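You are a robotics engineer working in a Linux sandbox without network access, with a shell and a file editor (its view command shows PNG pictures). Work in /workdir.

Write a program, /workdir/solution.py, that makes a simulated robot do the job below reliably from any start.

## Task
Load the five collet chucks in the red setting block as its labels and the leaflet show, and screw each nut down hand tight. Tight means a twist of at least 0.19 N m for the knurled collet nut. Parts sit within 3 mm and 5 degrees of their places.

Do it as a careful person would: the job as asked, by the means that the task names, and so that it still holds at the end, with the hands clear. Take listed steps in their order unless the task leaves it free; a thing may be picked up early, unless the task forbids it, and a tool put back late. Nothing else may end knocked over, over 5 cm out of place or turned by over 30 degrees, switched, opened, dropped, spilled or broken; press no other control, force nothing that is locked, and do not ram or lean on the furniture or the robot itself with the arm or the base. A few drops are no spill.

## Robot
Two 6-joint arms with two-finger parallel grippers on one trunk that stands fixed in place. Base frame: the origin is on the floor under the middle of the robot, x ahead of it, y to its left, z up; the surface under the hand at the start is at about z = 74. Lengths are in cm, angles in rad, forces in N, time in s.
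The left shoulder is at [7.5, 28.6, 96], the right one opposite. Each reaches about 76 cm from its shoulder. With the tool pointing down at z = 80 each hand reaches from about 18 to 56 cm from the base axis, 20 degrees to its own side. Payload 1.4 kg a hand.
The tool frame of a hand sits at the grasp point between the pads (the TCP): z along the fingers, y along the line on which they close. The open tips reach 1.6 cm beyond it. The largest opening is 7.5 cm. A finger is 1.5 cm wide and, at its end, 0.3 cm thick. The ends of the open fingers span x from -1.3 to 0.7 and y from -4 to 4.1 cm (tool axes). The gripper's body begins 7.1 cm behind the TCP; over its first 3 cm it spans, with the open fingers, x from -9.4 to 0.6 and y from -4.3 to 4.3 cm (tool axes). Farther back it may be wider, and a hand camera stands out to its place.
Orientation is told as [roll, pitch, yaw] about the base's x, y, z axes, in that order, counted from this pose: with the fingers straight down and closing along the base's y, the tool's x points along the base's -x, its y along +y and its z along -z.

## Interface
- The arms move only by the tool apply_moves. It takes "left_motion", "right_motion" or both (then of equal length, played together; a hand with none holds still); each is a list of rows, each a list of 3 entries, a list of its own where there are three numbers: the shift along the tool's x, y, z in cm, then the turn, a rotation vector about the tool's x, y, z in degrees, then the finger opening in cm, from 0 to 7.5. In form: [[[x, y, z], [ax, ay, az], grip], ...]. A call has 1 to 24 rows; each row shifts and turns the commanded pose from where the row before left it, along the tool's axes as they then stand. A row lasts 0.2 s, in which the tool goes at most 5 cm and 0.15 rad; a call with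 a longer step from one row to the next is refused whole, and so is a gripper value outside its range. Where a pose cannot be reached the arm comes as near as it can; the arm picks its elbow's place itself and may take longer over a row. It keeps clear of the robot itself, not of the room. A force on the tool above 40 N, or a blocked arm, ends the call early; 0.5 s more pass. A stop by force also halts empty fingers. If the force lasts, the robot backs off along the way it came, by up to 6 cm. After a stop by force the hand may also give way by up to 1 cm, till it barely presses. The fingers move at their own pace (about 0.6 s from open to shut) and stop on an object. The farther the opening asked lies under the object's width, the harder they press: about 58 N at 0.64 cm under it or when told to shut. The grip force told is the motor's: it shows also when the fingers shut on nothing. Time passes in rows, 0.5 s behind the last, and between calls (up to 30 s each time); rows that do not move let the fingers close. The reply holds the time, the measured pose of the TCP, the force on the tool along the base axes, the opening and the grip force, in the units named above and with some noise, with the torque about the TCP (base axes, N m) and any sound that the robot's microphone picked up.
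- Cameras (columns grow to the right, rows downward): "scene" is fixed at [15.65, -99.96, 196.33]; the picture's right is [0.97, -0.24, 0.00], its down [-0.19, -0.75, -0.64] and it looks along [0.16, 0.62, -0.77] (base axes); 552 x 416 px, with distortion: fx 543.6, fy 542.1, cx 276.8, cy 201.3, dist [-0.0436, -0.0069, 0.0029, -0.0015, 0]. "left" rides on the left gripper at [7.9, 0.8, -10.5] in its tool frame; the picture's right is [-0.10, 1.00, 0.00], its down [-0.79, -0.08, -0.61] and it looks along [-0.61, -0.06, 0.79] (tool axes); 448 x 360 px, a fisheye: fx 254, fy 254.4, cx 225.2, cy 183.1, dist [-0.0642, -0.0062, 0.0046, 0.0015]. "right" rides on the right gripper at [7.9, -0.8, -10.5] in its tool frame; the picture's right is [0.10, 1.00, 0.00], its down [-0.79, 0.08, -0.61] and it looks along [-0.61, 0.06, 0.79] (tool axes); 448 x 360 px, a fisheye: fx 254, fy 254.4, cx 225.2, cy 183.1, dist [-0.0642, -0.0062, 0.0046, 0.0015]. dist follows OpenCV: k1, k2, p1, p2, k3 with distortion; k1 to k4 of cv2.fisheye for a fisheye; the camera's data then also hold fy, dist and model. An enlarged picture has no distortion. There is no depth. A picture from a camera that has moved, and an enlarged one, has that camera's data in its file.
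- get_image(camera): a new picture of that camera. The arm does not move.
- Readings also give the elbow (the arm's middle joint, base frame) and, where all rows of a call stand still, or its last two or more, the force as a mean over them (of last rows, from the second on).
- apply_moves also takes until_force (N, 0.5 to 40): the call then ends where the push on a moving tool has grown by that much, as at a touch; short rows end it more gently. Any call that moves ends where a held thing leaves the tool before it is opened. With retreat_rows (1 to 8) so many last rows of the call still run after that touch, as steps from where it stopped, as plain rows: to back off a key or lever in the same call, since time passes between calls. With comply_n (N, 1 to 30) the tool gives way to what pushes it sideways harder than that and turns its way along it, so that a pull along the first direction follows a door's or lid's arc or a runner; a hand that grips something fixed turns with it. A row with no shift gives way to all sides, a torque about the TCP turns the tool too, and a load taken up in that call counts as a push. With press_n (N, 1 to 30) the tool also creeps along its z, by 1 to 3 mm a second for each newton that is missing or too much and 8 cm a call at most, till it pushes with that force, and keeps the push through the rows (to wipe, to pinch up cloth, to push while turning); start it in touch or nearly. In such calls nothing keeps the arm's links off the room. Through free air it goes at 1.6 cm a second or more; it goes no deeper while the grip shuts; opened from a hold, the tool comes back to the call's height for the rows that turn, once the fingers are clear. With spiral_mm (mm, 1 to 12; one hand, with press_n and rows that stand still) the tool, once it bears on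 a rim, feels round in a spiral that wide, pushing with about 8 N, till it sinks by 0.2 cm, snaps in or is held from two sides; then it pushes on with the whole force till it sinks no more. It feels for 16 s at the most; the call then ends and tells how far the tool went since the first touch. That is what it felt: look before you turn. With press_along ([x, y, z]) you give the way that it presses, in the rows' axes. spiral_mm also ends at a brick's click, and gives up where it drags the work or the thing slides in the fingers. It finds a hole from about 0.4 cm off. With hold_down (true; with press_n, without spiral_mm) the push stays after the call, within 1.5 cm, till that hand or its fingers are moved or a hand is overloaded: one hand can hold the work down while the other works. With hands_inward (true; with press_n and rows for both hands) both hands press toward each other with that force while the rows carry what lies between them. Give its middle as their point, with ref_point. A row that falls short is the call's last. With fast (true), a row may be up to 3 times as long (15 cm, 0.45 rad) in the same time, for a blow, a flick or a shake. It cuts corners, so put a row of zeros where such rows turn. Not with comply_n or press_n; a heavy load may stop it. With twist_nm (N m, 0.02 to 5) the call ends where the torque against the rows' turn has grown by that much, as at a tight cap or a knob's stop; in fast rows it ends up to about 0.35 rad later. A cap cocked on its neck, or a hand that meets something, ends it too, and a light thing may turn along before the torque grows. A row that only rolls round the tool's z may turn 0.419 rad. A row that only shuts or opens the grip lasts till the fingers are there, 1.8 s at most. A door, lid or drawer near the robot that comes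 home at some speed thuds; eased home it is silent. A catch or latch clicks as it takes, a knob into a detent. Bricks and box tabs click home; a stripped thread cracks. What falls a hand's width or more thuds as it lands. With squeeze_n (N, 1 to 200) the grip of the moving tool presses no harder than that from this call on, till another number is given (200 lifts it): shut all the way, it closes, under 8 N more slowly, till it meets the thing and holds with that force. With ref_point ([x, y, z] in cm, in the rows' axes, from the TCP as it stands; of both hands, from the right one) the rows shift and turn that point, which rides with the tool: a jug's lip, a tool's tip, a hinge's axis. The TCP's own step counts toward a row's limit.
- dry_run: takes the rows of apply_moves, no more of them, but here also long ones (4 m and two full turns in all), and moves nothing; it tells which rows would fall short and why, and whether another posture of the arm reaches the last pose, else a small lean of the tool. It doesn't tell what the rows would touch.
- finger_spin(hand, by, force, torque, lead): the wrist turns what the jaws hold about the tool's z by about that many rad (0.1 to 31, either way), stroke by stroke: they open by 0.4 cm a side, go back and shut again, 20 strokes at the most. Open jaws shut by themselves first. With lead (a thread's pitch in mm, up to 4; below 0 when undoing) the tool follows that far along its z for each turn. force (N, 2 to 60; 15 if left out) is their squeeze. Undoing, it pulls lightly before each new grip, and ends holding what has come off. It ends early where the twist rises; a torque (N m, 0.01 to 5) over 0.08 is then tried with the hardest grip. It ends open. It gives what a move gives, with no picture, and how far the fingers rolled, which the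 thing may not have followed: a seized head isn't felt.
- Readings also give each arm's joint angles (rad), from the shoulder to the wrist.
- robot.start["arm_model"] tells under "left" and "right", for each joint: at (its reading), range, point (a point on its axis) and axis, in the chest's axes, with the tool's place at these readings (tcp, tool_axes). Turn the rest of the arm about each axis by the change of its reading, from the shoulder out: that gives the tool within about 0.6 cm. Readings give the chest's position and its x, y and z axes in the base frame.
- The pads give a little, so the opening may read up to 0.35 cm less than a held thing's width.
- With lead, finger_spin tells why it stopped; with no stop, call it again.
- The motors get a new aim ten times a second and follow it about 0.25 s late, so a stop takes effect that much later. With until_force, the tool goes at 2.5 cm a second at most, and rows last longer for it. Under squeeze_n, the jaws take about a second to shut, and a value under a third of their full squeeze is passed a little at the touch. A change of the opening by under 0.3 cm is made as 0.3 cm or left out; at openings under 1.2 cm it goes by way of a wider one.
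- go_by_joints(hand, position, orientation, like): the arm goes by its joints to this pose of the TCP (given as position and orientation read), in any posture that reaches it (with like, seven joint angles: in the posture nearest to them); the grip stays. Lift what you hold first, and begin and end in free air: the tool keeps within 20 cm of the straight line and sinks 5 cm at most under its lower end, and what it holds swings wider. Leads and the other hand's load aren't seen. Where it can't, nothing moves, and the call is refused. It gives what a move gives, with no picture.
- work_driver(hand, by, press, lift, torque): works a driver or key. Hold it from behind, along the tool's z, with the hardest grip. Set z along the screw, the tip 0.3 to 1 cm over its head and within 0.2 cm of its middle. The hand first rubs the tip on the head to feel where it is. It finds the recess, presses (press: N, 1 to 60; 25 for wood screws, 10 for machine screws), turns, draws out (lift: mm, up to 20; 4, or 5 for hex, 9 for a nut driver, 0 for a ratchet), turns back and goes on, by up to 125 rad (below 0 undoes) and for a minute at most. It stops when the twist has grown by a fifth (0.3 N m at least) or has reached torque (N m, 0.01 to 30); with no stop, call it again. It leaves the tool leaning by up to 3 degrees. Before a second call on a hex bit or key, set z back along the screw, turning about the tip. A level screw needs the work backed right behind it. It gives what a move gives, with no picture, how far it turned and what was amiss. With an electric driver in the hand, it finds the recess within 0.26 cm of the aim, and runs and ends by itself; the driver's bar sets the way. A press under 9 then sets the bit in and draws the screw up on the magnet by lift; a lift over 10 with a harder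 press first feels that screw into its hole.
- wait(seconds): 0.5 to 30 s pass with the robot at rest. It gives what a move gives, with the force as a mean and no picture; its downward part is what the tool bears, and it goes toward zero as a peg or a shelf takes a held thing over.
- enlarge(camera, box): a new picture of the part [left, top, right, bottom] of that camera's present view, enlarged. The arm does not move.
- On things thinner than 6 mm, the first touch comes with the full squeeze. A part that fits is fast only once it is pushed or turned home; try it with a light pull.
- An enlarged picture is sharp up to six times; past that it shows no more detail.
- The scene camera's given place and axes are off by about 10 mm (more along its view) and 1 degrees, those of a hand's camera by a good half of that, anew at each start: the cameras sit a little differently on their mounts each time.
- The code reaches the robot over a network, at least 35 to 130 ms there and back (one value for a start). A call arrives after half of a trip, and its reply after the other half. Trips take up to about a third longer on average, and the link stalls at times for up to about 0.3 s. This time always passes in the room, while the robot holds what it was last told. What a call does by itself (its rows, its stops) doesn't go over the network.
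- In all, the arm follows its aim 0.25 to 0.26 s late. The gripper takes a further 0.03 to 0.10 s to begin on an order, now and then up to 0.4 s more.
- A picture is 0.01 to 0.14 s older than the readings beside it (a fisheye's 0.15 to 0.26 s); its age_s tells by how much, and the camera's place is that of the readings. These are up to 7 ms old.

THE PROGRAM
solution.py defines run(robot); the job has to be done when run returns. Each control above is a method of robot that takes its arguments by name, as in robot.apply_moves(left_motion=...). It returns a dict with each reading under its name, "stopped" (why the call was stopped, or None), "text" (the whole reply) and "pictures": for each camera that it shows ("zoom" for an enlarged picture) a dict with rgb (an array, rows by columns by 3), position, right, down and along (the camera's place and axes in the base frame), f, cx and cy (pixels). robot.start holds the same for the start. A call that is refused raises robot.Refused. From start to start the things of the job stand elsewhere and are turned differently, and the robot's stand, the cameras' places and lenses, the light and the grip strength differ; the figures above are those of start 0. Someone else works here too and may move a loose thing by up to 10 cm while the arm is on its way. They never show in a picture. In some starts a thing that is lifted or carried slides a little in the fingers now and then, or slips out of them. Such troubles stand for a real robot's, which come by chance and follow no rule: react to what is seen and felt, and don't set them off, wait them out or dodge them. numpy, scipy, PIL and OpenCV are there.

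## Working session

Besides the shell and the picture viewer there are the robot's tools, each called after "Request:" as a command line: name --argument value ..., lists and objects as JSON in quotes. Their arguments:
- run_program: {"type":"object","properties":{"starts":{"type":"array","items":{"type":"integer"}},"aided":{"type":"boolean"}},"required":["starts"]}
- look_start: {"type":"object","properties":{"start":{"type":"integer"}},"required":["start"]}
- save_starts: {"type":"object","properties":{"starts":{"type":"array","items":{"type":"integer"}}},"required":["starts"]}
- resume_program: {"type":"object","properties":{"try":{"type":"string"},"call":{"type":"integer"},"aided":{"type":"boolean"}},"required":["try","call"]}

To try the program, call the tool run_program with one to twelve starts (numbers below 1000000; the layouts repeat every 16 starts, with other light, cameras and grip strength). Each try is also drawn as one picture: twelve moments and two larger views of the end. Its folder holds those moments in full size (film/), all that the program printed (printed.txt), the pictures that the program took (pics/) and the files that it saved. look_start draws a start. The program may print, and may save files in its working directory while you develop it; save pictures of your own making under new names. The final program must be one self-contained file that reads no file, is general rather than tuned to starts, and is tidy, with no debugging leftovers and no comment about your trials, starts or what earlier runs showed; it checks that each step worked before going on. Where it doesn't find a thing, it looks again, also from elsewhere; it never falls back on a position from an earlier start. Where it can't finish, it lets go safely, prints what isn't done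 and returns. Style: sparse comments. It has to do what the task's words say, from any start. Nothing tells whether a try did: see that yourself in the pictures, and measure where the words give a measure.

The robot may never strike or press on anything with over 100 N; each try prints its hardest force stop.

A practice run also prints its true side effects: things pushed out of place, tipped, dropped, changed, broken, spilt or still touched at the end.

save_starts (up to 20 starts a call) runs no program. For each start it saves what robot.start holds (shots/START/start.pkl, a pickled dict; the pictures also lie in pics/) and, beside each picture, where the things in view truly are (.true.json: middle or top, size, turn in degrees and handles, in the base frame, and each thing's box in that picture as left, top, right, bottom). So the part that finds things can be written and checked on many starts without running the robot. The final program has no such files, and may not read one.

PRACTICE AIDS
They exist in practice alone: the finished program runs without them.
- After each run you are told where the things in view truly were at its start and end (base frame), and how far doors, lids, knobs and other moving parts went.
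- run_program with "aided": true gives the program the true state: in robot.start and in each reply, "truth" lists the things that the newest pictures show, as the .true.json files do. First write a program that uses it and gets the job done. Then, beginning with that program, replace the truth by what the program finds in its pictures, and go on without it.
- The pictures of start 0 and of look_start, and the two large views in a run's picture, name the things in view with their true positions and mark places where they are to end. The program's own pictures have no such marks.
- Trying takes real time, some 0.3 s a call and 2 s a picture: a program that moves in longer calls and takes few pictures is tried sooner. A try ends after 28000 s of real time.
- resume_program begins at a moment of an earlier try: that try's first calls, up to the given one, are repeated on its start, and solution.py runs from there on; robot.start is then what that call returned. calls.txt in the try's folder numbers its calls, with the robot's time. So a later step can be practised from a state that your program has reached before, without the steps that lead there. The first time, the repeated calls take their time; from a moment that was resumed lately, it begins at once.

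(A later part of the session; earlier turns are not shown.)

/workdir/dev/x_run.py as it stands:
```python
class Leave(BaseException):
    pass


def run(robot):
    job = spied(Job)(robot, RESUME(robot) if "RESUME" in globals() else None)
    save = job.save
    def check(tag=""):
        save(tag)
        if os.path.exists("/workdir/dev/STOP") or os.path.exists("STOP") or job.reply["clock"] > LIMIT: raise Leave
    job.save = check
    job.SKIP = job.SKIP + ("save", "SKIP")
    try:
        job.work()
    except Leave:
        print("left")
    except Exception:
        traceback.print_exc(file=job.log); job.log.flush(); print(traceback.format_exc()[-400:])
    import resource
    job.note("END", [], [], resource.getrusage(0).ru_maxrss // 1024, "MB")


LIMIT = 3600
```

```bash
cd /workdir/dev; ls; ls src; wc -l src/*; ls ../keep; ls ../runs | tail -20
```

```text
__pycache__
build.py
calls.py
e1.py
e2.py
e3.py
e4.py
e5.py
e6.py
ed.py
fitk.py
fitk2.py
g1.py
g2.py
g3.py
g4.py
g5.py
harness.py
kin0.py
linkfit.py
m.py
mock.py
par.sh
pick_survey.py
prep.py
q.py
q2.py
q3.py
q4.py
q4b.py
q5.py
q6.py
q7.py
sfm.py
sol.py
src
st.py
t_all.py
t_cal.py
t_find.py
t_insp.py
t_plan.py
top.py
util.py
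x_common.py
x_data.py
x_fine.py
x_geo.py
x_phys1.py
x_phys2.py
x_run.py
x_survey.py
x_test.py
00_head.py
10_arm.py
20_view.py
22_shape.py
24_parts.py
26_hand.py
30_calib.py
35_fit.py
40_find.py
44_route.py
45_plan.py
50_body.py
60_survey.py
65_hands.py
70_handle.py
80_job.py
   127 src/00_head.py
   130 src/10_arm.py
    62 src/20_view.py
   147 src/22_shape.py
    56 src/24_parts.py
    74 src/26_hand.py
   192 src/30_calib.py
   129 src/35_fit.py
   463 src/40_find.py
    85 src/44_route.py
   214 src/45_plan.py
    96 src/50_body.py
    17 src/60_survey.py
    95 src/65_hands.py
   301 src/70_handle.py
   355 src/80_job.py
  2543 total
bench16.npy
bench17.npy
bench18.npy
bench19.npy
bench20.npy
bench21.npy
bench22.npy
bench23.npy
bench24.npy
bench25.npy
bench26.npy
bench27.npy
bench28.npy
bench29.npy
bench30.npy
bench31.npy
src_ctx10a
src_ctx11a
src_ctx6
src_ctx7
src_ctx9a
world0.pkl
world11.pkl
world13.pkl
world16.pkl
world17.pkl
world18.pkl
world19.pkl
world20.pkl
world21.pkl
world22.pkl
world23.pkl
world24.pkl
world25.pkl
world26.pkl
world27.pkl
world28.pkl
world29.pkl
world30.pkl
world31.pkl
world4.pkl
world7.pkl
world9.pkl
023_start78
023_start79
023_start80
023_start81
023_start82
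023_start83
023_start87
023_start90
024_start32
024_start33
024_start50
024_start52
024_start54
024_start55
024_start58
024_start60
024_start61
024_start79
024_start88
024_start89
```

```bash
cd /workdir/dev; diff -r ../keep/src_ctx11a src; cat build.py
```

```text
diff -r ../keep/src_ctx11a/35_fit.py src/35_fit.py
114a115,129
> def align(thing, views, blockers):
>     """Shifts each camera till its picture shows a known thing in its place; gives the least share of the edges met."""
>     grid, shares = np.stack(np.meshgrid(*[np.linspace(-0.9, 0.9, 41)] * 2), -1), []
>     for view in views:
>         start, probes, trials = view.pose, Probes(thing, view, thing.middle, blockers, 220), []
>         shifts = grid.reshape(-1, 2) @ start[:3, :2].T
>         score = probes.strength(np.c_[-shifts, 0 * shifts], 0.04) / (len(probes.uv) + 1) - 0.1 * norm(shifts) ** 2
>         peaks = np.where(score == ndimage.maximum_filter(score.reshape(grid.shape[:2]), 5).ravel(), score, -1)
>         for by, reach, handicap in [(0, 0.45, 0)] + [(by, 0.1, 0.05) for by in shifts[np.argsort(-peaks)[:2]]]:
>             view.pose = shifted(start, by)
>             met = fit(thing, [view], leeway(0), reach, 0.25, blockers)
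>             trials.append((met - handicap - 0.3 * norm(view.eye - start[:3, 3]) ** 2, met, view.pose))
>         _, met, view.pose = max(trials, key=lambda trial: trial[0])
>         shares.append(met)
>     return min(shares)
diff -r ../keep/src_ctx11a/65_hands.py src/65_hands.py
46c46,53
<         return any(self.travel(arm, own_side(arm, PARK), margin) for margin in (2.5, 2.5, 1.0, 0.3))
---
>         """Takes an arm out of the way; the other one goes first if it bars the way."""
>         other = self.other(arm)
>         for mover, margin in ((arm, 2.5), (arm, 2.5), (other, 2.5), (arm, 2.5), (other, 1.0), (arm, 1.0), (arm, 0.3)):
>             if self.travel(mover, own_side(mover, PARK), margin) and mover is arm:
>                 return
> 
>     def apart(self, arm, q):
>         return clearance(*arm_balls(arm, q, self.balls(arm)), arm_things(self.other(arm)), 4.0, 0).min()
50,53c57,58
<         q = arm.inverse(np.array([tool, *later]))[0]
<         near = clearance(*arm_balls(arm, q, self.balls(arm)), arm_things(self.other(arm)), 4.0, 0).min() < 3.0
<         wide = 3.8 if arm.weight else 2.5
<         if near or not self.travel(arm, q[0], wide):
---
>         q, wide = arm.inverse(np.array([tool, *later]))[0], 3.8 if arm.weight else 2.5
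>         if self.apart(arm, q) < 3.0 or not self.travel(arm, q[0], wide):
55c60
<             if not any(self.travel(arm, q[0], margin) for margin in (wide, 2.0, 1.2, 1.2, 0.5)):
---
>             if self.apart(arm, q) < 1.0 or not any(self.travel(arm, q[0], margin) for margin in (wide, 2.0, 1.2, 1.2, 0.5)):
diff -r ../keep/src_ctx11a/70_handle.py src/70_handle.py
183c183
<     def bring(self, arm, seat):
---
>     def bring(self, arm, seat, unlike=()):
193c193
<             self.watch(self.other(arm), spots, [arm.camera()[:3, 3]], keep_off, steep=0.45)
---
>             self.watch(self.other(arm), spots, [arm.camera()[:3, 3], *unlike], keep_off, steep=0.45)
211c211
<             known = fit(guide, views, leeway(0), 0.45, 0.25, self.things)
---
>             known = align(guide, views, self.things)
220c220,223
<         for _ in range(4):
---
>         """Gets the held part's foot into the mouth of its seat; after two misses it is watched from elsewhere."""
>         for attempt in range(6):
>             if attempt in (2, 4):
>                 self.bring(arm, seat, [self.other(arm).camera()[:3, 3]])
257c260
<             known = fit(seat.holder, views, leeway(0), 0.45, 0.25, self.things)
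---
>             known = align(seat.holder, views, self.things)
281c284
<         known = fit(holder, [view], leeway(0), 0.45, 0.25, self.things)
---
>         known = align(holder, [view], self.things)
"""build.py [extras]: dev build (notes kept).  build.py final: the tidy file."""
import glob,sys,re
def text(extra=()):
    return ''.join(open(f).read().strip('\n')+'\n\n\n' for f in sorted(glob.glob('/workdir/dev/src/*.py'))+list(extra))
def final():
    s=text().replace('    def note(self, *what):\n        pass\n\n','')
    return ''.join(l for l in s.splitlines(True) if not re.match(r'\s*self\.(note|save)\(',l))
if __name__=='__main__':
    open('/workdir/dev/sol.py','w').write(text(['/workdir/dev/harness.py']))
    if sys.argv[1:]==['live']:
        s=text(['/workdir/dev/harness.py']);compile(s,'live','exec');open('/workdir/dev/live.py','w').write(s);sys.argv.pop()
    s=final() if sys.argv[1:]==['final'] else text(['/workdir/dev/'+f for f in ['harness.py','x_run.py']+sys.argv[1:]])
    compile(s,'solution','exec');open('/workdir/solution.py','w').write(s.rstrip()+'\n')
```

```bash
cd /workdir/dev; cat src/00_head.py src/10_arm.py src/20_view.py src/22_shape.py src/24_parts.py
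```

```text
"""Loads five collet chucks in the setting block: chucks, collets, cutters, then nuts. Units: cm, rad, N."""
import contextlib
import copy
import functools
import itertools
from collections import Counter
from dataclasses import dataclass

import cv2
import numpy as np
import scipy.sparse as sparse
from scipy import ndimage
from scipy.optimize import linear_sum_assignment
from scipy.sparse.csgraph import dijkstra
from scipy.spatial import ConvexHull
from scipy.spatial.transform import Rotation

cv2.setNumThreads(1)
X, Y, Z = np.eye(3)
DOWN = np.diag([-1.0, 1.0, -1.0])


class Trouble(Exception):
    """A step did not work out."""


class NotFound(Trouble):
    """A search of the whole bench was in vain."""


class Jam(Trouble):
    """A part does not enter its seat."""


class MixUp(Trouble):
    """A part is not of the size that it was taken for."""

    def __init__(self, part):
        super().__init__(f"the {part.kind} is of another size")
        self.kind = part.kind


# ---------------------------------------------------------------- geometry

def norm(v):
    return np.sqrt(np.einsum("...i,...i", v, v))


def unit(v):
    v = np.asarray(v, float)
    return v / (norm(v)[..., None] + 1e-12)


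def skew(v):
    v = np.asarray(v, float)
    k = np.zeros(v.shape[:-1] + (3, 3))
    k[..., 0, 1], k[..., 0, 2], k[..., 1, 2] = -v[..., 2], v[..., 1], -v[..., 0]
    return k - np.swapaxes(k, -1, -2)


def turn(v):
    v = np.asarray(v, float)
    a = norm(v)[..., None, None]
    k = skew(unit(v))
    return np.eye(3) + np.sin(a) * k + (1 - np.cos(a)) * (k @ k)


def about(axis, angle):
    return turn(np.multiply.outer(angle, axis))


def turn_vector(rot):
    return Rotation.from_matrix(rot).as_rotvec()


def turn_between(a, b):
    c = np.cross(a, b)
    return turn(unit(c) * np.arctan2(norm(c), np.dot(a, b)))


def frame(rot=np.eye(3), pos=(0, 0, 0)):
    rot, pos = np.asarray(rot, float), np.asarray(pos, float)
    m = np.zeros(np.broadcast_shapes(rot.shape[:-2], pos.shape[:-1]) + (4, 4))
    m[..., :3, :3], m[..., :3, 3], m[..., 3, 3] = rot, pos, 1
    return m


def inverse(m):
    rot = np.swapaxes(m[..., :3, :3], -1, -2)
    return frame(rot, -(rot @ m[..., :3, 3:])[..., 0])


def carry(m, points):
    return np.asarray(points, float) @ np.swapaxes(m[..., :3, :3], -1, -2) + m[..., None, :3, 3]


def shifted(m, by):
    return frame(m[..., :3, :3], m[..., :3, 3] + by)


def swung(m, rot, centre):
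    return frame(rot, centre - rot @ centre) @ m


def nudge(v):
    return frame(turn(v[3:]), v[:3])


def gap(a, b):
    off = inverse(a) @ b
    return np.r_[off[:3, 3], turn_vector(off[:3, :3])]


def blend(a, b, steps):
    t = np.linspace(0, 1, steps + 1)[1:, None]
    rot = a[:3, :3] @ turn(t * turn_vector(a[:3, :3].T @ b[:3, :3]))
    return frame(rot, a[:3, 3] + t * (b[:3, 3] - a[:3, 3]))


def wrap(angle, period=2 * np.pi):
    return (angle + period / 2) % period - period / 2


def heading(v):
    return np.arctan2(v[..., 1], v[..., 0])


# ---------------------------------------------------------------- arm model

UPPER, FORE, WRIST, BEND = 26.4, 25.214, 7.407, 0.2405
TIP = np.array([4.4, 0.0, 16.62])
LOW = np.array([-2.5, -1.53, BEND + 0.2, -1.535, -1.535, -2.059])
HIGH = np.array([2.5, 2.05, 3.05, 1.535, 1.535, 2.059])
PLAY = np.radians([0.125, 0, 0, 0, 0.055, 0.027])
SAG = np.radians([0, 0.053, 0.045, 0.62, 1.15, 0])
YIELD = np.radians([0.9, 0.85, 1.03, 6.3, 6.9, 7.4])
LEAN = nudge(np.array([0, 0, 0.2, 0, -0.013, 0]))
MASSES = (1.25, 0.85, 0.45, 0.35, 0.5)


class Arm:
    """Kinematics of one arm, and what has been learnt about the errors of its readings."""

    def __init__(self, name, start):
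        self.name, self.side = name, 1 if name == "left" else -1
        self.given_root = frame(pos=(6.0, 30.0 * self.side, 96.0))
        self.root = self.given_root @ LEAN
        self.offsets, self.play, self.sag = np.zeros(6), np.zeros(6), SAG.copy()
        self.read = self.pose_in(start)
        self.given_mount = inverse(self.read) @ camera_pose(start["pictures"][name])
        self.mount, self.gains = self.given_mount.copy(), np.ones(3)
        self.joints = self.joints_read(self.read)
        self.width, self.grip = start[name + "_width"], 7.5
        self.load, self.hold, self.first_hold, self.pivot, self.slant = None, frame(), frame(), np.zeros(3), 0.0
        self.weight, self.lever = 0.0, np.zeros(3)
        self.aim = self.joints

    def pose_in(self, reply):
        rot = Rotation.from_euler("xyz", reply[self.name + "_orientation"]).as_matrix()
        return frame(rot @ DOWN, reply[self.name + "_position"])

    def chain(self, q):
        """Points on the six joints, their axes and the tool's pose."""
        q0, q1, q2, q3, q4, q5 = np.moveaxis(q, -1, 0)
        yaw = self.root[:3, :3] @ about(Z, q0)
        out, side, up = np.moveaxis(yaw, -1, 0)

        def link(pitch):
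            return np.sin(pitch)[..., None] * out + np.cos(pitch)[..., None] * up

        p1 = self.root[:3, 3] + 2 * out
        p2 = p1 + UPPER * link(q1)
        p3 = p2 + FORE * link(q1 + q2 - BEND)
        p4 = p3 + WRIST * link(q1 + q2 + q3)
        wrist = yaw @ about(Y, q1 + q2 + q3)
        rot = wrist @ about(X, -q4) @ about(Z, q5)
        points = np.stack([p1 - 2 * out, p1, p2, p3, p4, p4], -2)
        axes = np.stack([up, side, side, side, -wrist[..., 0], rot[..., 2]], -2)
        return points, axes, frame(rot, p4 + rot @ TIP)

    def forward(self, q):
        return self.chain(q)[2]

    def inverse(self, pose):
        """Joint angles for a pose, and their least distance from a limit (below 0: out of reach)."""
        pose = inverse(self.root) @ pose
        rot = pose[..., :3, :3]
        w = pose[..., :3, 3] - rot @ TIP
        q0 = heading(w)
        m = about(Z, -q0) @ rot
        q4 = np.arcsin(np.clip(m[..., 1, 2], -1, 1))
        pitch = np.arctan2(m[..., 0, 2], m[..., 2, 2]) % (2 * np.pi)
        r = norm(w[..., :2]) - 2 - WRIST * np.sin(pitch)
        z = w[..., 2] - WRIST * np.cos(pitch)
        c = (r * r + z * z - UPPER ** 2 - FORE ** 2) / (2 * UPPER * FORE)
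        elbow = np.arccos(np.clip(c, -1, 1))
        q1 = np.arctan2(r, z) - np.arctan2(FORE * np.sin(elbow), UPPER + FORE * np.cos(elbow))
        q = np.stack([q0, q1, elbow + BEND, pitch - q1 - elbow - BEND, q4, np.arctan2(m[..., 1, 0], m[..., 1, 1])], -1)
        return q, self.room(q)

    def joints_read(self, pose):
        return self.inverse(self.root @ inverse(self.given_root) @ pose)[0]

    def room(self, q):
        """The least distance from a limit; the wrist also keeps off the first joint's axis."""
        pitches = np.cumsum(q[..., 1:4], -1) - [0, BEND, 0]
        out = 2 + np.sin(pitches) @ [UPPER, FORE, WRIST]
        return np.minimum(np.minimum(q - self.offsets - LOW, HIGH + self.offsets - q).min(-1), (out - 5) / 10)

    def torques(self, q):
        p, axes, tool = self.chain(q)
        centres = [(p[..., k, :] + p[..., k + 1, :]) / 2 for k in (1, 2, 3)]
        centres += [p[..., 4, :] + d * tool[..., :3, 2] for d in (3, 8)]
        total = np.zeros(np.shape(q))
        for k, (centre, mass) in enumerate(zip(centres, MASSES)):
            moment = (np.cross(centre[..., None, :] - p, -0.0981 * mass * Z) * axes).sum(-1)
            total[..., :k + 2] += moment[..., :k + 2]
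        return total

    def leverage(self, q):
        """Joint torques for each newton that hangs from the point lever of the tool."""
        p, axes, tool = self.chain(q)
        return (np.cross(carry(tool, [self.lever]) - p, -0.01 * Z) * axes).sum(-1)

    def bias(self, q):
        return self.offsets + self.sag * (self.torques(q) + (self.weight and self.weight * self.leverage(q)))

    def follow(self, q):
        self.play = np.clip(self.play - (q - self.joints), -PLAY, PLAY)
        self.joints = q

    def true_joints(self, q=None, play=None):
        q, play = (self.joints, self.play) if q is None else (q, play)
        return q + self.bias(q) + play

    @property
    def tool(self):
        return self.forward(self.true_joints())

    def camera(self, q=None, play=None):
        return self.forward(self.true_joints(q, play)) @ self.mount

    def commands(self, q, weight, fresh):
        """Commands that take the soft joints through these true angles, and the readings that go with them.

        The weight borne changes to this one on the way. With fresh, what the last command was off by fades out.
        """
        t = np.linspace(0, 1, len(q))[:, None]
        borne = self.leverage(q) * (self.weight + t * (weight - self.weight))
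        readings = q - self.offsets - self.sag * (self.torques(q) + borne) - self.play
        aims = readings - YIELD * borne
        return aims + (self.aim - aims[0]) * (1 - fresh * t), readings

    def assume_free(self):
        self.aim = self.joints - YIELD * self.weight * self.leverage(self.joints)


# ---------------------------------------------------------------- pictures

def camera_pose(picture):
    u, _, vt = np.linalg.svd(np.array([picture["right"], picture["down"], picture["along"]], float).T)
    return frame(u @ vt, picture["position"])


def tinted(rgb, gains):
    return np.ascontiguousarray(np.clip(np.rint(rgb * gains), 0, 255), np.uint8)


class View:
    """An enlarged picture of a hand's camera, with the best known pose of that camera."""

    def __init__(self, picture, arm):
        self.rgb, self.f = tinted(picture["rgb"], arm.gains), float(picture["f"])
        self.burnt = (picture["rgb"].max(-1) > 250) & (picture["rgb"].min(-1) > 190)
        self.centre = np.array([picture["cx"], picture["cy"]], float) - 0.5
        self.size = np.array(self.rgb.shape[1::-1])
        self.arm, self.width = arm, arm.width
        self.joints = arm.joints_read(camera_pose(picture) @ inverse(arm.given_mount))
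        self.play = arm.play.copy()
        self.pose = arm.camera(self.joints, self.play)
        self.fingers = finger_things(arm.tool, arm.width)

    @property
    def eye(self):
        return self.pose[:3, 3]

    @property
    def tool(self):
        return self.pose @ inverse(self.arm.mount)

    def project(self, points):
        c = (points - self.eye) @ self.pose[:3, :3]
        return c[..., :2] / np.maximum(c[..., 2:], 0.5) * self.f + self.centre

    def inside(self, uv, border=2):
        return ((uv >= border) & (uv <= self.size - 1 - border)).all(-1)

    def own_rays(self, uv):
        d = (np.asarray(uv, float) - self.centre) / self.f
        return unit(np.concatenate([d, np.ones(d.shape[:-1] + (1,))], -1))

    def rays(self, uv):
        return self.own_rays(uv) @ self.pose[:3, :3].T


def sample(image, uv):
    flat = np.ascontiguousarray(uv, np.float32).reshape(-1, 2)
    rows = np.resize(flat, (len(flat) // 1024 + 1, 1024, 2))
    out = cv2.remap(image, rows, None, cv2.INTER_LINEAR, borderMode=cv2.BORDER_REPLICATE)
    return out.reshape(-1, *image.shape[2:])[:len(flat)].reshape(uv.shape[:-1] + image.shape[2:])


def fisheye_pixels(lens, rays):
    r = norm(rays[..., :2]) + 1e-9
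    a = np.arctan2(r, rays[..., 2])
    bent = a * (1 + sum(k * a ** (2 * i + 2) for i, k in enumerate(lens["dist"])))
    return rays[..., :2] * (bent / r)[..., None] * [lens["f"], lens["fy"]] + [lens["cx"], lens["cy"]]


# ---------------------------------------------------------------- shapes

CUBE = np.array(list(itertools.product((-1, 1), repeat=3)))


def box_distance(p, box):
    x, y, z = np.moveaxis(abs(p - box[:3]) - box[3:], -1, 0)
    return np.sqrt(np.maximum(x, 0) ** 2 + np.maximum(y, 0) ** 2 + np.maximum(z, 0) ** 2) + np.minimum(np.maximum(np.maximum(x, y), z), 0)


def span(x, y, z):
    ends = np.array([(-a, a) if np.isscalar(a) else a for a in (x, y, z)], float)
    return np.r_[ends.mean(1), np.ptp(ends, axis=1) / 2]


def loop(corners):
    return list(zip(corners, corners[1:] + corners[:1]))


def rectangle(x, y, z, middle=(0, 0), trim=0.0):
    sides = np.array(loop([(middle[0] + i * x, middle[1] + j * y, z) for i, j in ((1, 1), (-1, 1), (-1, -1), (1, -1))]))
    inward = trim * unit(sides[:, 1] - sides[:, 0])
    return list(sides + np.stack([inward, -inward], 1))


class Shape:
    """A solid made of an outline of (z, r) turned about z, and boxes; rims (z, r, x, y) and lines show as edges."""
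    CELL, PAD = 0.04, 4.0

    def __init__(self, outline=(), boxes=(), rims=(), lines=(), flanks=None):
        self.outline, self.boxes = np.array(outline, float).reshape(-1, 2), list(boxes)
        self.rims = np.array([(tuple(rim) + (0, 0))[:4] for rim in rims], float).reshape(-1, 4)
        self.lines = np.array(lines, float).reshape(-1, 2, 3)
        pairs = np.stack([self.outline[:-1], self.outline[1:]], 1)
        self.flanks = pairs[pairs[:, 1, 0] - pairs[:, 0, 0] > 0.3] if flanks is None else np.array(flanks, float)
        hull = list(self.boxes)
        if len(self.outline):
            self.length, self.radius = self.outline.max(0)
            hull.append(span(self.radius, self.radius, (0, self.length)))
            cells = np.zeros((int((self.radius + self.PAD) / self.CELL), int((self.length + 2 * self.PAD) / self.CELL)), np.uint8)
            corners = np.vstack([self.outline, self.outline[[-1, 0]] * [1, 0]]) + [self.PAD, 0]
            cv2.fillPoly(cells, [np.int32(np.round(corners / self.CELL))], 1)
            self.table = self.CELL * (ndimage.distance_transform_edt(1 - cells) - ndimage.distance_transform_edt(cells) + cells)
        hull = np.array(hull)
        self.hull = span(*np.stack([(hull[:, :3] - hull[:, 3:]).min(0), (hull[:, :3] + hull[:, 3:]).max(0)], 1))

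    def distance(self, p):
        d = [box_distance(p, box) for box in self.boxes]
        if len(self.outline):
            at = np.stack([norm(p[..., :2]), p[..., 2] + self.PAD], -1) / self.CELL
            cell = np.clip(np.rint(at), 0, np.array(self.table.shape) - 1).astype(int)
            d.append(self.table[cell[..., 0], cell[..., 1]] + self.CELL * np.maximum(norm(at - cell) - 1, 0))
        return np.min(d, axis=0)

    def edges(self, eye, spacing):
        """Points on the edges that an eye at this place sees, and the edges' directions there."""
        lines, points, ways = list(self.lines), [], []
        for (z0, r0), (z1, r1) in self.flanks:
            cosine = (r0 + (r1 - r0) / (z1 - z0) * (eye[2] - z0)) / (norm(eye[:2]) + 1e-9)
            for side in (-1, 1) if abs(cosine) < 0.8 else ():
                out = about(Z, heading(eye) + side * np.arccos(cosine))[:, 0]
                lines.append((r0 * out + z0 * Z, r1 * out + z1 * Z))
        for a, b in lines:
            count = int(norm(b - a) / spacing) + 1
            points.append(a + (np.arange(count)[:, None] + 0.5) / count * (b - a))
            ways.append(np.tile(unit(b - a), (count, 1)))
        for z, r, x, y in self.rims:
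            rot = about(Z, np.linspace(0, 2 * np.pi, int(2 * np.pi * r / spacing) + 4, endpoint=False))
            points.append(rot[..., 0] * r + [x, y, z])
            ways.append(rot[..., 1])
        points, ways = np.vstack(points), np.vstack(ways)
        sight = unit(eye - points)
        steps = np.array([0.0, 0.12, 0.25, 0.45, 0.7, 1.1, 1.6, 2.3, 3.2, 4.5, 6.0])
        depth = self.distance(points[:, None] + steps[:, None] * sight[:, None])
        seen = (depth[:, 0] < 0.12) & (depth[:, 1:].min(1) > np.minimum(depth[:, 0], 0) - 0.03)
        seen &= norm(np.cross(ways, sight)) > 0.3
        return points[seen], ways[seen]


@dataclass(eq=False)
class Thing:
    kind: str
    shape: Shape
    pose: np.ndarray
    size: int = 0
    rating: float = 0.0
    origin: object = None

    @property
    def axis(self):
        return self.pose[:3, 2]

    @property
    def middle(self):
        return self.point(*self.shape.hull[:3])

    @property
    def corners(self):
        hull = self.shape.hull
        return carry(self.pose, hull[:3] + hull[3:] * CUBE)

    @property
    def bounds(self):
        middle, half = self.middle, abs(self.pose[:3, :3]) @ self.shape.hull[3:]
        return middle - half, middle + half

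    @property
    def foot(self):
        return self.pose[:3, 3]

    @property
    def upright(self):
        return self.axis[2] > 0.9

    def point(self, x, y, z):
        return self.pose[:3, :3] @ [x, y, z] + self.pose[:3, 3]

    def at(self, pose):
        return Thing(self.kind, self.shape, pose, self.size)

    def distance(self, points):
        return self.shape.distance((points - self.pose[:3, 3]) @ self.pose[:3, :3])

    def edges(self, eye, spacing):
        points, ways = self.shape.edges((eye - self.pose[:3, 3]) @ self.pose[:3, :3], spacing)
        return carry(self.pose, points), ways @ self.pose[:3, :3].T


def hidden(points, eye, blockers):
    """Which points an eye cannot see for the things in between."""
    out = np.zeros(len(points), bool)
    for thing in blockers:
        start, end = carry(inverse(thing.pose), points), carry(inverse(thing.pose), [eye])
        hull, run = thing.shape.hull, end - start + 1e-9
        cross = (np.stack([hull[:3] - hull[3:], hull[:3] + hull[3:]])[:, None] - start) / run
        near, far = np.maximum(cross.min(0).max(1), 0.15 / norm(run)), np.minimum(cross.max(0).min(1), 1)
        todo = np.nonzero(~out & (near < far))[0]
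        for _ in range(14):
            if not len(todo):
                break
            room = thing.shape.distance(start[todo] + near[todo, None] * run[todo])
            out[todo[room < 0.02]] = True
            near[todo] += np.maximum(room, 0.12) / norm(run[todo])
            todo = todo[(room >= 0.02) & (near[todo] < far[todo])]
    return out


# ---------------------------------------------------------------- the things of the job

BENCH = 74.0
SIZES = (6, 8, 9, 10, 12)
SIGNS = list(itertools.product((-1, 1), repeat=2))

CHUCK = Shape(
    [(0, 0.3), (0.2, 0.55), (0.55, 0.55), (0.7, 0.35), (1.85, 0.35), (1.85, 0.82), (2.25, 0.82), (2.25, 0.89), (7.1, 1.6),
     (7.1, 2.3), (7.9, 2.3), (8.13, 1.9), (8.4, 1.9), (8.62, 2.3), (9.1, 2.3), (9.1, 1.33), (11.3, 1.33), (11.3, 1.38),
     (12.4, 1.38), (12.53, 1.25), (12.53, 1.1), (12.42, 1.0), (9.8, 1.0)],
    rims=[(0.1, 0.45), (1.85, 0.82), (2.25, 0.89), (7.1, 1.6), (7.12, 2.3), (9.04, 2.3), (10.3, 1.33), (12.42, 1.0), (12.42, 1.38)])
NUT = Shape([(0, 1.75), (1.98, 1.75), (2.22, 1.54), (2.22, 0.82), (1.85, 0.82), (1.85, 1.42), (0, 1.42), (0, 1.75)],
            rims=[(0.05, 1.75), (0, 1.42), (1.98, 1.75), (2.22, 1.54), (2.22, 0.82)])


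def collet_shape(bore):
    return Shape([(0, 0.8), (0.2, 0.975), (3.35, 0.975), (3.35, 0.77), (3.66, 0.77), (3.66, bore + 0.08), (3.57, bore), (0, bore), (0, 0.8)],
                 rims=[(0, bore), (0, 0.8), (0.2, 0.975), (2.41, 0.975), (3.27, 0.975), (3.35, 0.77), (3.65, 0.77), (3.57, bore)])


def cutter_shape(radius, shank, length, point):
    return Shape([(0, radius - 0.06), (0.06, radius), (shank, radius), (length - point, radius), (length, 0.01)],
                 rims=[(0.04, radius), (shank, radius), (length - point / 2, radius * (0.5 if point else 0.85))],
                 flanks=[((0.1, radius), (shank, radius)), ((shank, radius * 0.93), (length - point, radius * 0.93))])


COLLETS = {size: collet_shape(size / 20 + 0.025) for size in SIZES}
CUTTERS = {6: cutter_shape(0.3, 4.16, 9.3, 0.2), 8: cutter_shape(0.4, 4.4, 7.2, 0), 9: cutter_shape(0.45, 6.5, 10.5, 0),
           10: cutter_shape(0.5, 5.2, 8.0, 0.5), 12: cutter_shape(0.6, 5.0, 8.3, 0)}

POCKETS = [(0, y) for y in (12.8, 6.4, 0, -6.4, -12.8)]
KEYS = [(s * 2.35, y) for _, y in POCKETS for s in (-1, 1)]
BLOCK = Shape(
    boxes=[span(3.2, 16.5, (3.65, 7.65)), span(2.9, 16.4, (0.8, 3.65)), span(4, 19.4, (0, 0.8))]
    + [span(0.6, 0.75, (7.65, 8.5)) + [x, y, 0, 0, 0, 0] for x, y in KEYS]
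    + [span(0.6, 0.6, (0.8, 1.4)) + [s * 2.4, t * 18.2, 0, 0, 0, 0] for s, t in SIGNS],
    rims=[(7.65, 1.62, x, y) for x, y in POCKETS],
    lines=rectangle(3.2, 16.5, 7.62, trim=0.4) + rectangle(4, 19.4, 0.8, trim=0.2) + [((-3.2, -16, 7.4), (-3.2, 16, 7.4))]
    + [line for key in KEYS for line in rectangle(0.6, 0.65, 8.5, key, 0.1)])
RACK_HOLES = [(-3.5, -7), (-3.5, 0), (-3.5, 7), (3.5, -3.5), (3.5, 3.5)]
RACK = Shape(boxes=[span(7, 10.8, (0, 7.8))], rims=[(7.8, 1.65, x, y) for x, y in RACK_HOLES], lines=rectangle(7, 10.8, 7.8, trim=0.4))
STAND_HOLES = [(0, y) for y in (8, 4, 0, -4, -8)]
STAND = Shape(boxes=[span(2, 10, (0, 2.6))], lines=rectangle(2, 10, 2.6, trim=0.4) + rectangle(2, 10, 0.1, trim=0.4))
PEGS = [(0, y) for y in (9.2, 4.6, 0, -4.6, -9.2)]
STRIP = Shape(boxes=[span(2.2, 11.5, (0, 0.8))] + [span(0.2, 0.2, (0.8, 2.1)) + [x, y, 0, 0, 0, 0] for x, y in PEGS],
              lines=rectangle(2.2, 11.5, 0.8, trim=0.3))
LEAFLET = Shape(boxes=[span((0, 3), 23, (-1, 32))])
FIXTURES = {"block": BLOCK, "rack": RACK, "stand": STAND, "strip": STRIP}
KINDS = ("chuck", "collet", "cutter", "nut")


def new_part(kind, size, pose):
    shape = {"chuck": CHUCK, "nut": NUT}.get(kind) or {"collet": COLLETS, "cutter": CUTTERS}[kind][size]
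    return Thing(kind, shape, pose, size)
```

```bash
cd /workdir/dev; cat src/50_body.py src/60_survey.py src/65_hands.py src/35_fit.py
```

```text
# ---------------------------------------------------------------- moving and looking

WIDE = (76, 0, 374, 230)


class Body:
    """The robot's controls, in terms of true poses."""

    def __init__(self, robot):
        self.robot, self.reply = robot, robot.start
        self.arms = [Arm(name, robot.start) for name in ("left", "right")]
        self.lens = {arm: robot.start["pictures"][arm.name] for arm in self.arms}

    def other(self, arm):
        return self.arms[arm is self.arms[0]]

    def take(self, reply):
        self.reply = reply
        for arm in self.arms:
            arm.read = arm.pose_in(reply)
            arm.follow(arm.joints_read(arm.read))
            arm.width = reply[arm.name + "_width"]
        return reply

    def wait(self, seconds=0.5):
        return self.take(self.robot.wait(seconds=seconds))

    @staticmethod
    def paced(arm, way, speed, weight, fresh, count=None):
        """Commands and likely readings, one a row, along a list of true joint angles; it starts and ends gently."""
        q = np.vstack([arm.true_joints()] + list(way))
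        q = np.vstack([np.linspace(a, b, 8, endpoint=False) for a, b in zip(q[:-1], q[1:])] + [q[-1:]])
        aims, readings = arm.commands(q, arm.weight if weight is None else weight, fresh)
        tools = arm.forward(aims)
        along = np.r_[0, np.cumsum(row_lengths(tools[:-1], tools[1:]) / np.repeat(np.broadcast_to(speed, len(way)), 8) + 1e-7)]
        count = count or int(np.ceil(along[-1] + (1.5 if along[-1] > 0.5 else 0)))
        steps = np.ones(count)
        steps[[0, -1]] = 0.4 if count > 2 else 1
        at = np.cumsum(steps) / steps.sum() * along[-1]
        rows = np.stack([np.interp(at, along, column) for column in np.hstack([aims, readings]).T], -1)
        return rows[:, :6], rows[:, 6:]

    def drive(self, ways, speed=0.95, weight=None, fresh=False, **options):
        """Runs the arms through lists of true joint angles; gives the reason if it was stopped."""
        count = max(len(self.paced(arm, way, speed, weight, fresh)[0]) for arm, way in ways.items())
        aims, readings = {}, {}
        for arm, way in ways.items():
            aims[arm], readings[arm] = self.paced(arm, way, speed, weight, fresh, count)
            arm.weight = arm.weight if weight is None else weight
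        for part in (slice(first, first + 24) for first in range(0, count, 24)):
            rows = {}
            for arm, q in aims.items():
                poses, arm.aim = arm.forward(np.vstack([arm.aim, q[part]])), q[part][-1]
                rows[arm.name + "_motion"] = [[m[:3, 3].tolist(), np.degrees(turn_vector(m[:3, :3])).tolist(), arm.grip]
                                              for m in inverse(poses[:-1]) @ poses[1:]]
            reply = self.robot.apply_moves(**rows, **options)
            stopped = reply["stopped"] or "out of reach" in reply["text"] and "out of reach"
            for arm in readings if not stopped else ():
                for q in readings[arm][part][:-2]:
                    arm.follow(q)
            self.take(reply)
            if stopped:
                for arm in aims:
                    arm.weight = max(arm.weight, 0.0)
                    arm.assume_free()
                return stopped
        return None

    def set_grip(self, arm, width, **options):
        arm.grip = float(np.clip(width, 0, 7.5))
        return self.take(self.robot.apply_moves(**{arm.name + "_motion": [[[0, 0, 0], [0, 0, 0], arm.grip]]}, **options))

    def look(self, arm, box=WIDE):
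        return View(self.robot.enlarge(camera=arm.name, box=list(box))["pictures"]["zoom"], arm)

    def look_at(self, arm, points, margin=1.0):
        """The sharpest picture that shows these points with a margin round them."""
        lens, c = self.lens[arm], carry(inverse(arm.camera()), np.reshape(points, (-1, 3)))
        flat, pad = c[:, :2] / np.maximum(c[:, 2:], 1), margin / max(c[:, 2].min(), 1)
        low, high = flat.min(0) - pad, flat.max(0) + pad
        middle, half = (low + high) / 2, max((high - low).max() / 2, 0.15)
        size = np.array(lens["rgb"].shape[1::-1])
        aim = np.clip(fisheye_pixels(lens, np.r_[middle, 1.0]), 12, size - 12)
        box = None
        for reach in np.linspace(8, 190, 92):
            box = np.r_[np.maximum(aim - reach, 0), np.minimum(aim + reach, size)]
            corners = np.array([box[[i, j]] for i in (0, 2) for j in (1, 3)])
            spans = cv2.fisheye.undistortPoints(
                corners[None], np.array([[lens["f"], 0, lens["cx"]], [0, lens["fy"], lens["cy"]], [0, 0, 1]]),
                np.asarray(lens["dist"], float))[0]
            got = np.ptp(spans, axis=0).max() / 2
            if got >= half + abs((spans.min(0) + spans.max(0)) / 2 - middle).max():
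                break
        return self.look(arm, np.round(box).astype(int).tolist())


# ---------------------------------------------------------------- survey

MIRROR = np.array([-1, 1, 1, 1, -1, -1])
SURVEY = np.array([
    [-0.59, 0.16, 1.81, 0.70, -0.57, -1.72], [-0.46, 0.44, 1.50, 1.03, 0.06, -1.73],
    [-0.49, -0.37, 1.75, 1.31, 0.54, -1.21], [-1.10, -0.11, 2.20, 1.37, 0.53, 0.20],
    [-0.54, 0.58, 1.20, 1.24, -0.23, 1.26], [-0.07, 0.05, 2.04, 0.51, 0.22, 1.25],
    [0.22, 0.17, 1.52, 1.19, 0.13, 1.90], [0.72, -0.73, 2.38, 0.89, -0.27, 1.71],
    [0.65, 0.55, 1.15, 1.14, -0.45, 1.55], [0.60, 0.27, 1.07, 1.30, -0.49, -0.01],
    [0.88, 0.00, 2.02, 1.30, -0.62, -0.18], [0.34, 0.26, 1.64, 1.19, -0.46, -1.76]])
PARK = np.array([0.55, -0.55, 2.0, 1.35, 0.0, 0.0])


def own_side(arm, q):
    return q if arm.side > 0 else q * MIRROR


# ---------------------------------------------------------------- safe moves and close looks

class Hands(Body):
    """Moves that keep clear of the things that are known."""

    def __init__(self, robot):
        super().__init__(robot)
        self.things = []

    def note(self, *what):
        pass

    def resting(self, *but):
        return [t for t in self.things if t not in but and all(t is not arm.load for arm in self.arms)]

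    def take(self, reply):
        super().take(reply)
        for arm in self.arms:
            if arm.load:
                arm.load.pose = arm.tool @ arm.hold
        return reply

    def balls(self, arm):
        more = [part_balls(arm.load, arm.hold)] if arm.load else [hand_balls(arm.grip)] * int(abs(arm.grip - arm.width) > 0.5)
        return np.vstack([hand_balls(arm.width)] + more)

    def in_the_way(self, arm):
        other = self.other(arm)
        return self.resting() + [TRUNK] + arm_things(other) + [other.load] * bool(other.load)

    def travel(self, arm, q, margin=2.5, keep_off=()):
        """Goes to these joint angles if there is a free way; with a heavy load it pauses at the top of the way."""
        found = route(arm, q, self.balls(arm), self.in_the_way(arm) + list(keep_off), margin)
        if found is None:
            return False
        arm.assume_free()
        way, speeds = found
        top = arm.forward(way)[:, 2, 3].argmax() + 1 if arm.weight else 0
        for leg in (slice(top), slice(top, None)):
            stopped = len(way[leg]) and self.drive({arm: way[leg]}, speeds[leg] * (0.55 if arm.weight else 1))
            if stopped:
                raise Trouble(stopped)
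        return True

    def park(self, arm):
        """Takes an arm out of the way; the other one goes first if it bars the way."""
        other = self.other(arm)
        for mover, margin in ((arm, 2.5), (arm, 2.5), (other, 2.5), (arm, 2.5), (other, 1.0), (arm, 1.0), (arm, 0.3)):
            if self.travel(mover, own_side(mover, PARK), margin) and mover is arm:
                return

    def apart(self, arm, q):
        return clearance(*arm_balls(arm, q, self.balls(arm)), arm_things(self.other(arm)), 4.0, 0).min()

    def go(self, arm, tool, later=()):
        """Goes to this pose of the tool; the other arm makes way if it has to, for that pose or for later ones."""
        q, wide = arm.inverse(np.array([tool, *later]))[0], 3.8 if arm.weight else 2.5
        if self.apart(arm, q) < 3.0 or not self.travel(arm, q[0], wide):
            self.park(self.other(arm))
            if self.apart(arm, q) < 1.0 or not any(self.travel(arm, q[0], margin) for margin in (wide, 2.0, 1.2, 1.2, 0.5)):
                raise Trouble("no free way")

    def slide(self, arm, pose, speed=0.2, **options):
        """A straight move of the tool."""
        q, room = arm.inverse(blend(arm.tool, pose, int(2 * row_lengths(arm.tool, pose)) + 1))
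        stopped = "out of reach" if room.min() < min(arm.room(arm.true_joints()), 0) - 0.03 else self.drive({arm: q}, speed, **options)
        if stopped:
            raise Trouble(stopped)

    def settle(self, arm, pose, within=0.12, speed=0.2, tries=3):
        """Goes to a pose and makes up for what the soft joints fall short."""
        for _ in range(tries):
            self.slide(arm, pose, speed)
            off = gap(pose, arm.tool)
            if norm(off[:3]) < within and norm(off[3:]) < within / 5:
                break

    def look(self, arm, box=WIDE):
        view, other = super().look(arm, box), self.other(arm)
        view.fingers += arm_things(other)
        return view

    def watch(self, arm, spots, unlike=(), keep_off=(), **wishes):
        """Brings an arm's camera to where it sees these spots."""
        things = self.in_the_way(arm) + list(keep_off)
        blockers = [t for t in self.in_the_way(arm) if t.distance(np.asarray(spots)).min() > 0.1]
        options = vantage(arm, spots, things, blockers, unlike, **wishes)
        for q in options:
            if norm(q - arm.true_joints()) < 1e-3 or self.travel(arm, q, keep_off=keep_off):
                self.note("watch", [], [], norm(arm.camera()[:3, 3] - np.mean(spots, axis=0)), np.degrees(np.arcsin(unit(arm.camera()[:3, 3] - np.mean(spots, axis=0))[2])))
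                return True
        self.note("NOWATCH", [], [], len(options), arm, np.mean(spots, axis=0))
        return False


# ---------------------------------------------------------------- fitting shapes to pictures

def leeway(shift, tilt=0.0, spin=0.0, axes=np.eye(3)):
    """Columns of likely shifts and turns: one standard deviation along and about each of these axes."""
    turns = np.r_[np.broadcast_to(tilt, 2), spin]
    return np.kron(np.eye(2), axes) * np.r_[np.broadcast_to(shift, 3), turns]


def moved(pose, step, centre):
    return shifted(swung(pose, turn(step[3:]), centre), step[:3])


def toned(view, step):
    shrink = max(step, 1.0)
    image = np.float32(255 * (np.arange(256) / 255) ** 0.6)[view.rgb]
    return cv2.GaussianBlur(image, (0, 0), 0.45 * shrink + 0.25)


class Probes:
    """A thing's edge points in one picture, and how they move with its pose."""

    def __init__(self, thing, view, centre, blockers, count):
        self.view, self.scale = view, view.f / max((centre - view.eye) @ view.pose[:3, 2], 5)
        extent = min(4 * thing.shape.hull[3:].sum(), 900 / self.scale)
        points, ways = thing.edges(view.eye, max(2.5 * extent / count, 2.5 / self.scale))
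        keep = view.inside(view.project(points), 4) & ((points - view.eye) @ view.pose[:3, 2] > 3)
        keep[keep] = ~hidden(points[keep], view.eye, [b for b in blockers + view.fingers if b is not thing])
        self.points, self.uv = points[keep], view.project(points[keep])
        self.along = unit(view.project(self.points + 0.01 * ways[keep]) - self.uv)
        self.normal = self.along[:, ::-1] * [-1, 1]
        rate = np.stack([view.project(self.points + 0.01 * a) - self.uv for a in np.eye(3)], -1) / 0.01
        self.rate = np.concatenate([rate, -rate @ skew(self.points - centre)], -1)

    def strength(self, steps, blur):
        """Mean contrast across the edges, for each of many changes of the pose."""
        image = toned(self.view, blur * self.scale)
        gx, gy = (cv2.Sobel(image, -1, *d) * max(blur * self.scale, 1.5) / 4 for d in ((1, 0), (0, 1)))
        ones = np.ones(3, np.float32)
        tensor = np.dstack([(gx * gx) @ ones, (gx * gy) @ ones, (gy * gy) @ ones])
        xx, xy, yy = np.moveaxis(sample(tensor, self.uv + np.moveaxis(self.rate @ steps.T, -1, 0)), -1, 0)
        nx, ny = np.float32(self.normal.T)
        square = np.maximum(nx * nx * xx + 2 * nx * ny * xy + ny * ny * yy, 0)
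        contrast = np.maximum(np.sqrt(square) - 1.5 * np.sqrt(abs(xx + yy - square)), 0)
        return (contrast / (contrast + 14)).sum(1)

    def peaks(self, reach):
        """Offsets (pixels) and weights of the edges found across each point."""
        step = max(reach * self.scale / 12, 0.7)
        half = max(int(reach * self.scale / step), 3) + 2
        grid = (np.arange(-half, half + 1)[:, None, None] * self.normal[:, None, None]
                + np.array([-1.4, 0, 1.4])[:, None] * self.along[:, None, None])
        colour = sample(toned(self.view, step), self.uv[:, None, None] + step * grid).mean(2)
        slope = norm(colour[:, 2:] - colour[:, :-2])
        before, here, after = slope[:, :-2], slope[:, 1:-1], slope[:, 2:]
        offsets = np.arange(2 - half, half - 1) + np.clip(0.5 * (after - before) / (2 * here - before - after + 1e-6), -1, 1)
        sharp = np.maximum(here - 0.6 * ndimage.uniform_filter1d(slope, 9)[:, 1:-1] - 0.6, 0)
        weights = ((here > before) & (here >= after)) * sharp / (sharp + 5)
        best = np.argsort(-weights, axis=1)[:, :4]
        return step * np.take_along_axis(offsets, best, 1), np.take_along_axis(weights, best, 1), step


def fit(thing, views, free, reach=0.5, slack=0.0, blockers=(), centre=None, count=220):
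    """Moves a thing, as far as free allows, until its edges meet those in the pictures.

    With slack, each camera may shift by about that much too. Gives the share of the edges that were met.
    """
    blockers, free = list(blockers), free[:, norm(free.T) > 0]
    local = carry(inverse(thing.pose), [thing.middle if centre is None else centre])[0]
    k = free.shape[1]
    state, met = np.zeros(k + 2 * len(views)), 0.0

    def shift(step):
        state[:] += step
        thing.pose = moved(thing.pose, free @ step[:k], thing.point(*local))
        for view, by in zip(views, step[k:].reshape(-1, 2)):
            view.pose = shifted(view.pose, -slack * view.pose[:3, :2] @ by)

    def probes():
        return [Probes(thing, view, thing.point(*local), blockers, count) for view in views]

    if reach > 0.35 and k:
        seen = [p for p in probes() if len(p.uv)]
        tries = np.random.default_rng(0).normal(size=(700, k))
        best = np.zeros(k)
        for wide, blur in ((1.0, reach / 5), (0.3, reach / 9)):
            options = best + wide * np.vstack([np.zeros(k), tries[:int(700 * wide)]])
            score = sum(p.strength(options @ free.T, blur) for p in seen) / (sum(len(p.uv) for p in seen) + 1)
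            best = options[np.argmax(score - 0.004 * (options ** 2).sum(1))]
        shift(np.r_[best, np.zeros(2 * len(views))])
    for near in [r for r in (0.45, 0.22) if r < 1.5 * reach] + [0.1]:
        rows, found, weights, fine = [], [], [], []
        for i, p in enumerate(probes()):
            if len(p.uv):
                offsets, strong, step = p.peaks(near)
                row = np.zeros((len(p.uv), len(state)))
                row[:, :k] = np.einsum("ni,nij->nj", p.normal, p.rate) @ free / p.scale
                row[:, k + 2 * i:k + 2 * i + 2] = p.normal * slack
                rows.append(row), found.append(offsets / p.scale), weights.append(strong)
                fine.append(np.full((len(row), 1), max(0.8 * step / p.scale, 0.018)))
        if not rows:
            return 0.0
        rows, found, weights, fine = map(np.vstack, (rows, found, weights, fine))
        step = np.zeros(len(state))
        for wide in near * np.geomspace(0.5, 0.08, 9):
            sigma = np.maximum(wide, fine)
            likely = weights * np.exp(-0.5 * ((found - (rows @ step)[:, None]) / sigma) ** 2)
            share = likely / (likely.sum(1, keepdims=True) + 0.12) / (3 * sigma ** 2)
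            step = np.linalg.solve((rows * share.sum(1)[:, None]).T @ rows + np.eye(len(state)),
                                   rows.T @ (share * found).sum(1) - state)
        met = np.minimum(likely.max(1) / 0.35, 1).sum() / max(len(rows), 25)
        shift(step)
    return float(met)


def align(thing, views, blockers):
    """Shifts each camera till its picture shows a known thing in its place; gives the least share of the edges met."""
    grid, shares = np.stack(np.meshgrid(*[np.linspace(-0.9, 0.9, 41)] * 2), -1), []
    for view in views:
        start, probes, trials = view.pose, Probes(thing, view, thing.middle, blockers, 220), []
        shifts = grid.reshape(-1, 2) @ start[:3, :2].T
        score = probes.strength(np.c_[-shifts, 0 * shifts], 0.04) / (len(probes.uv) + 1) - 0.1 * norm(shifts) ** 2
        peaks = np.where(score == ndimage.maximum_filter(score.reshape(grid.shape[:2]), 5).ravel(), score, -1)
        for by, reach, handicap in [(0, 0.45, 0)] + [(by, 0.1, 0.05) for by in shifts[np.argsort(-peaks)[:2]]]:
            view.pose = shifted(start, by)
            met = fit(thing, [view], leeway(0), reach, 0.25, blockers)
            trials.append((met - handicap - 0.3 * norm(view.eye - start[:3, 3]) ** 2, met, view.pose))
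        _, met, view.pose = max(trials, key=lambda trial: trial[0])
        shares.append(met)
    return min(shares)
```

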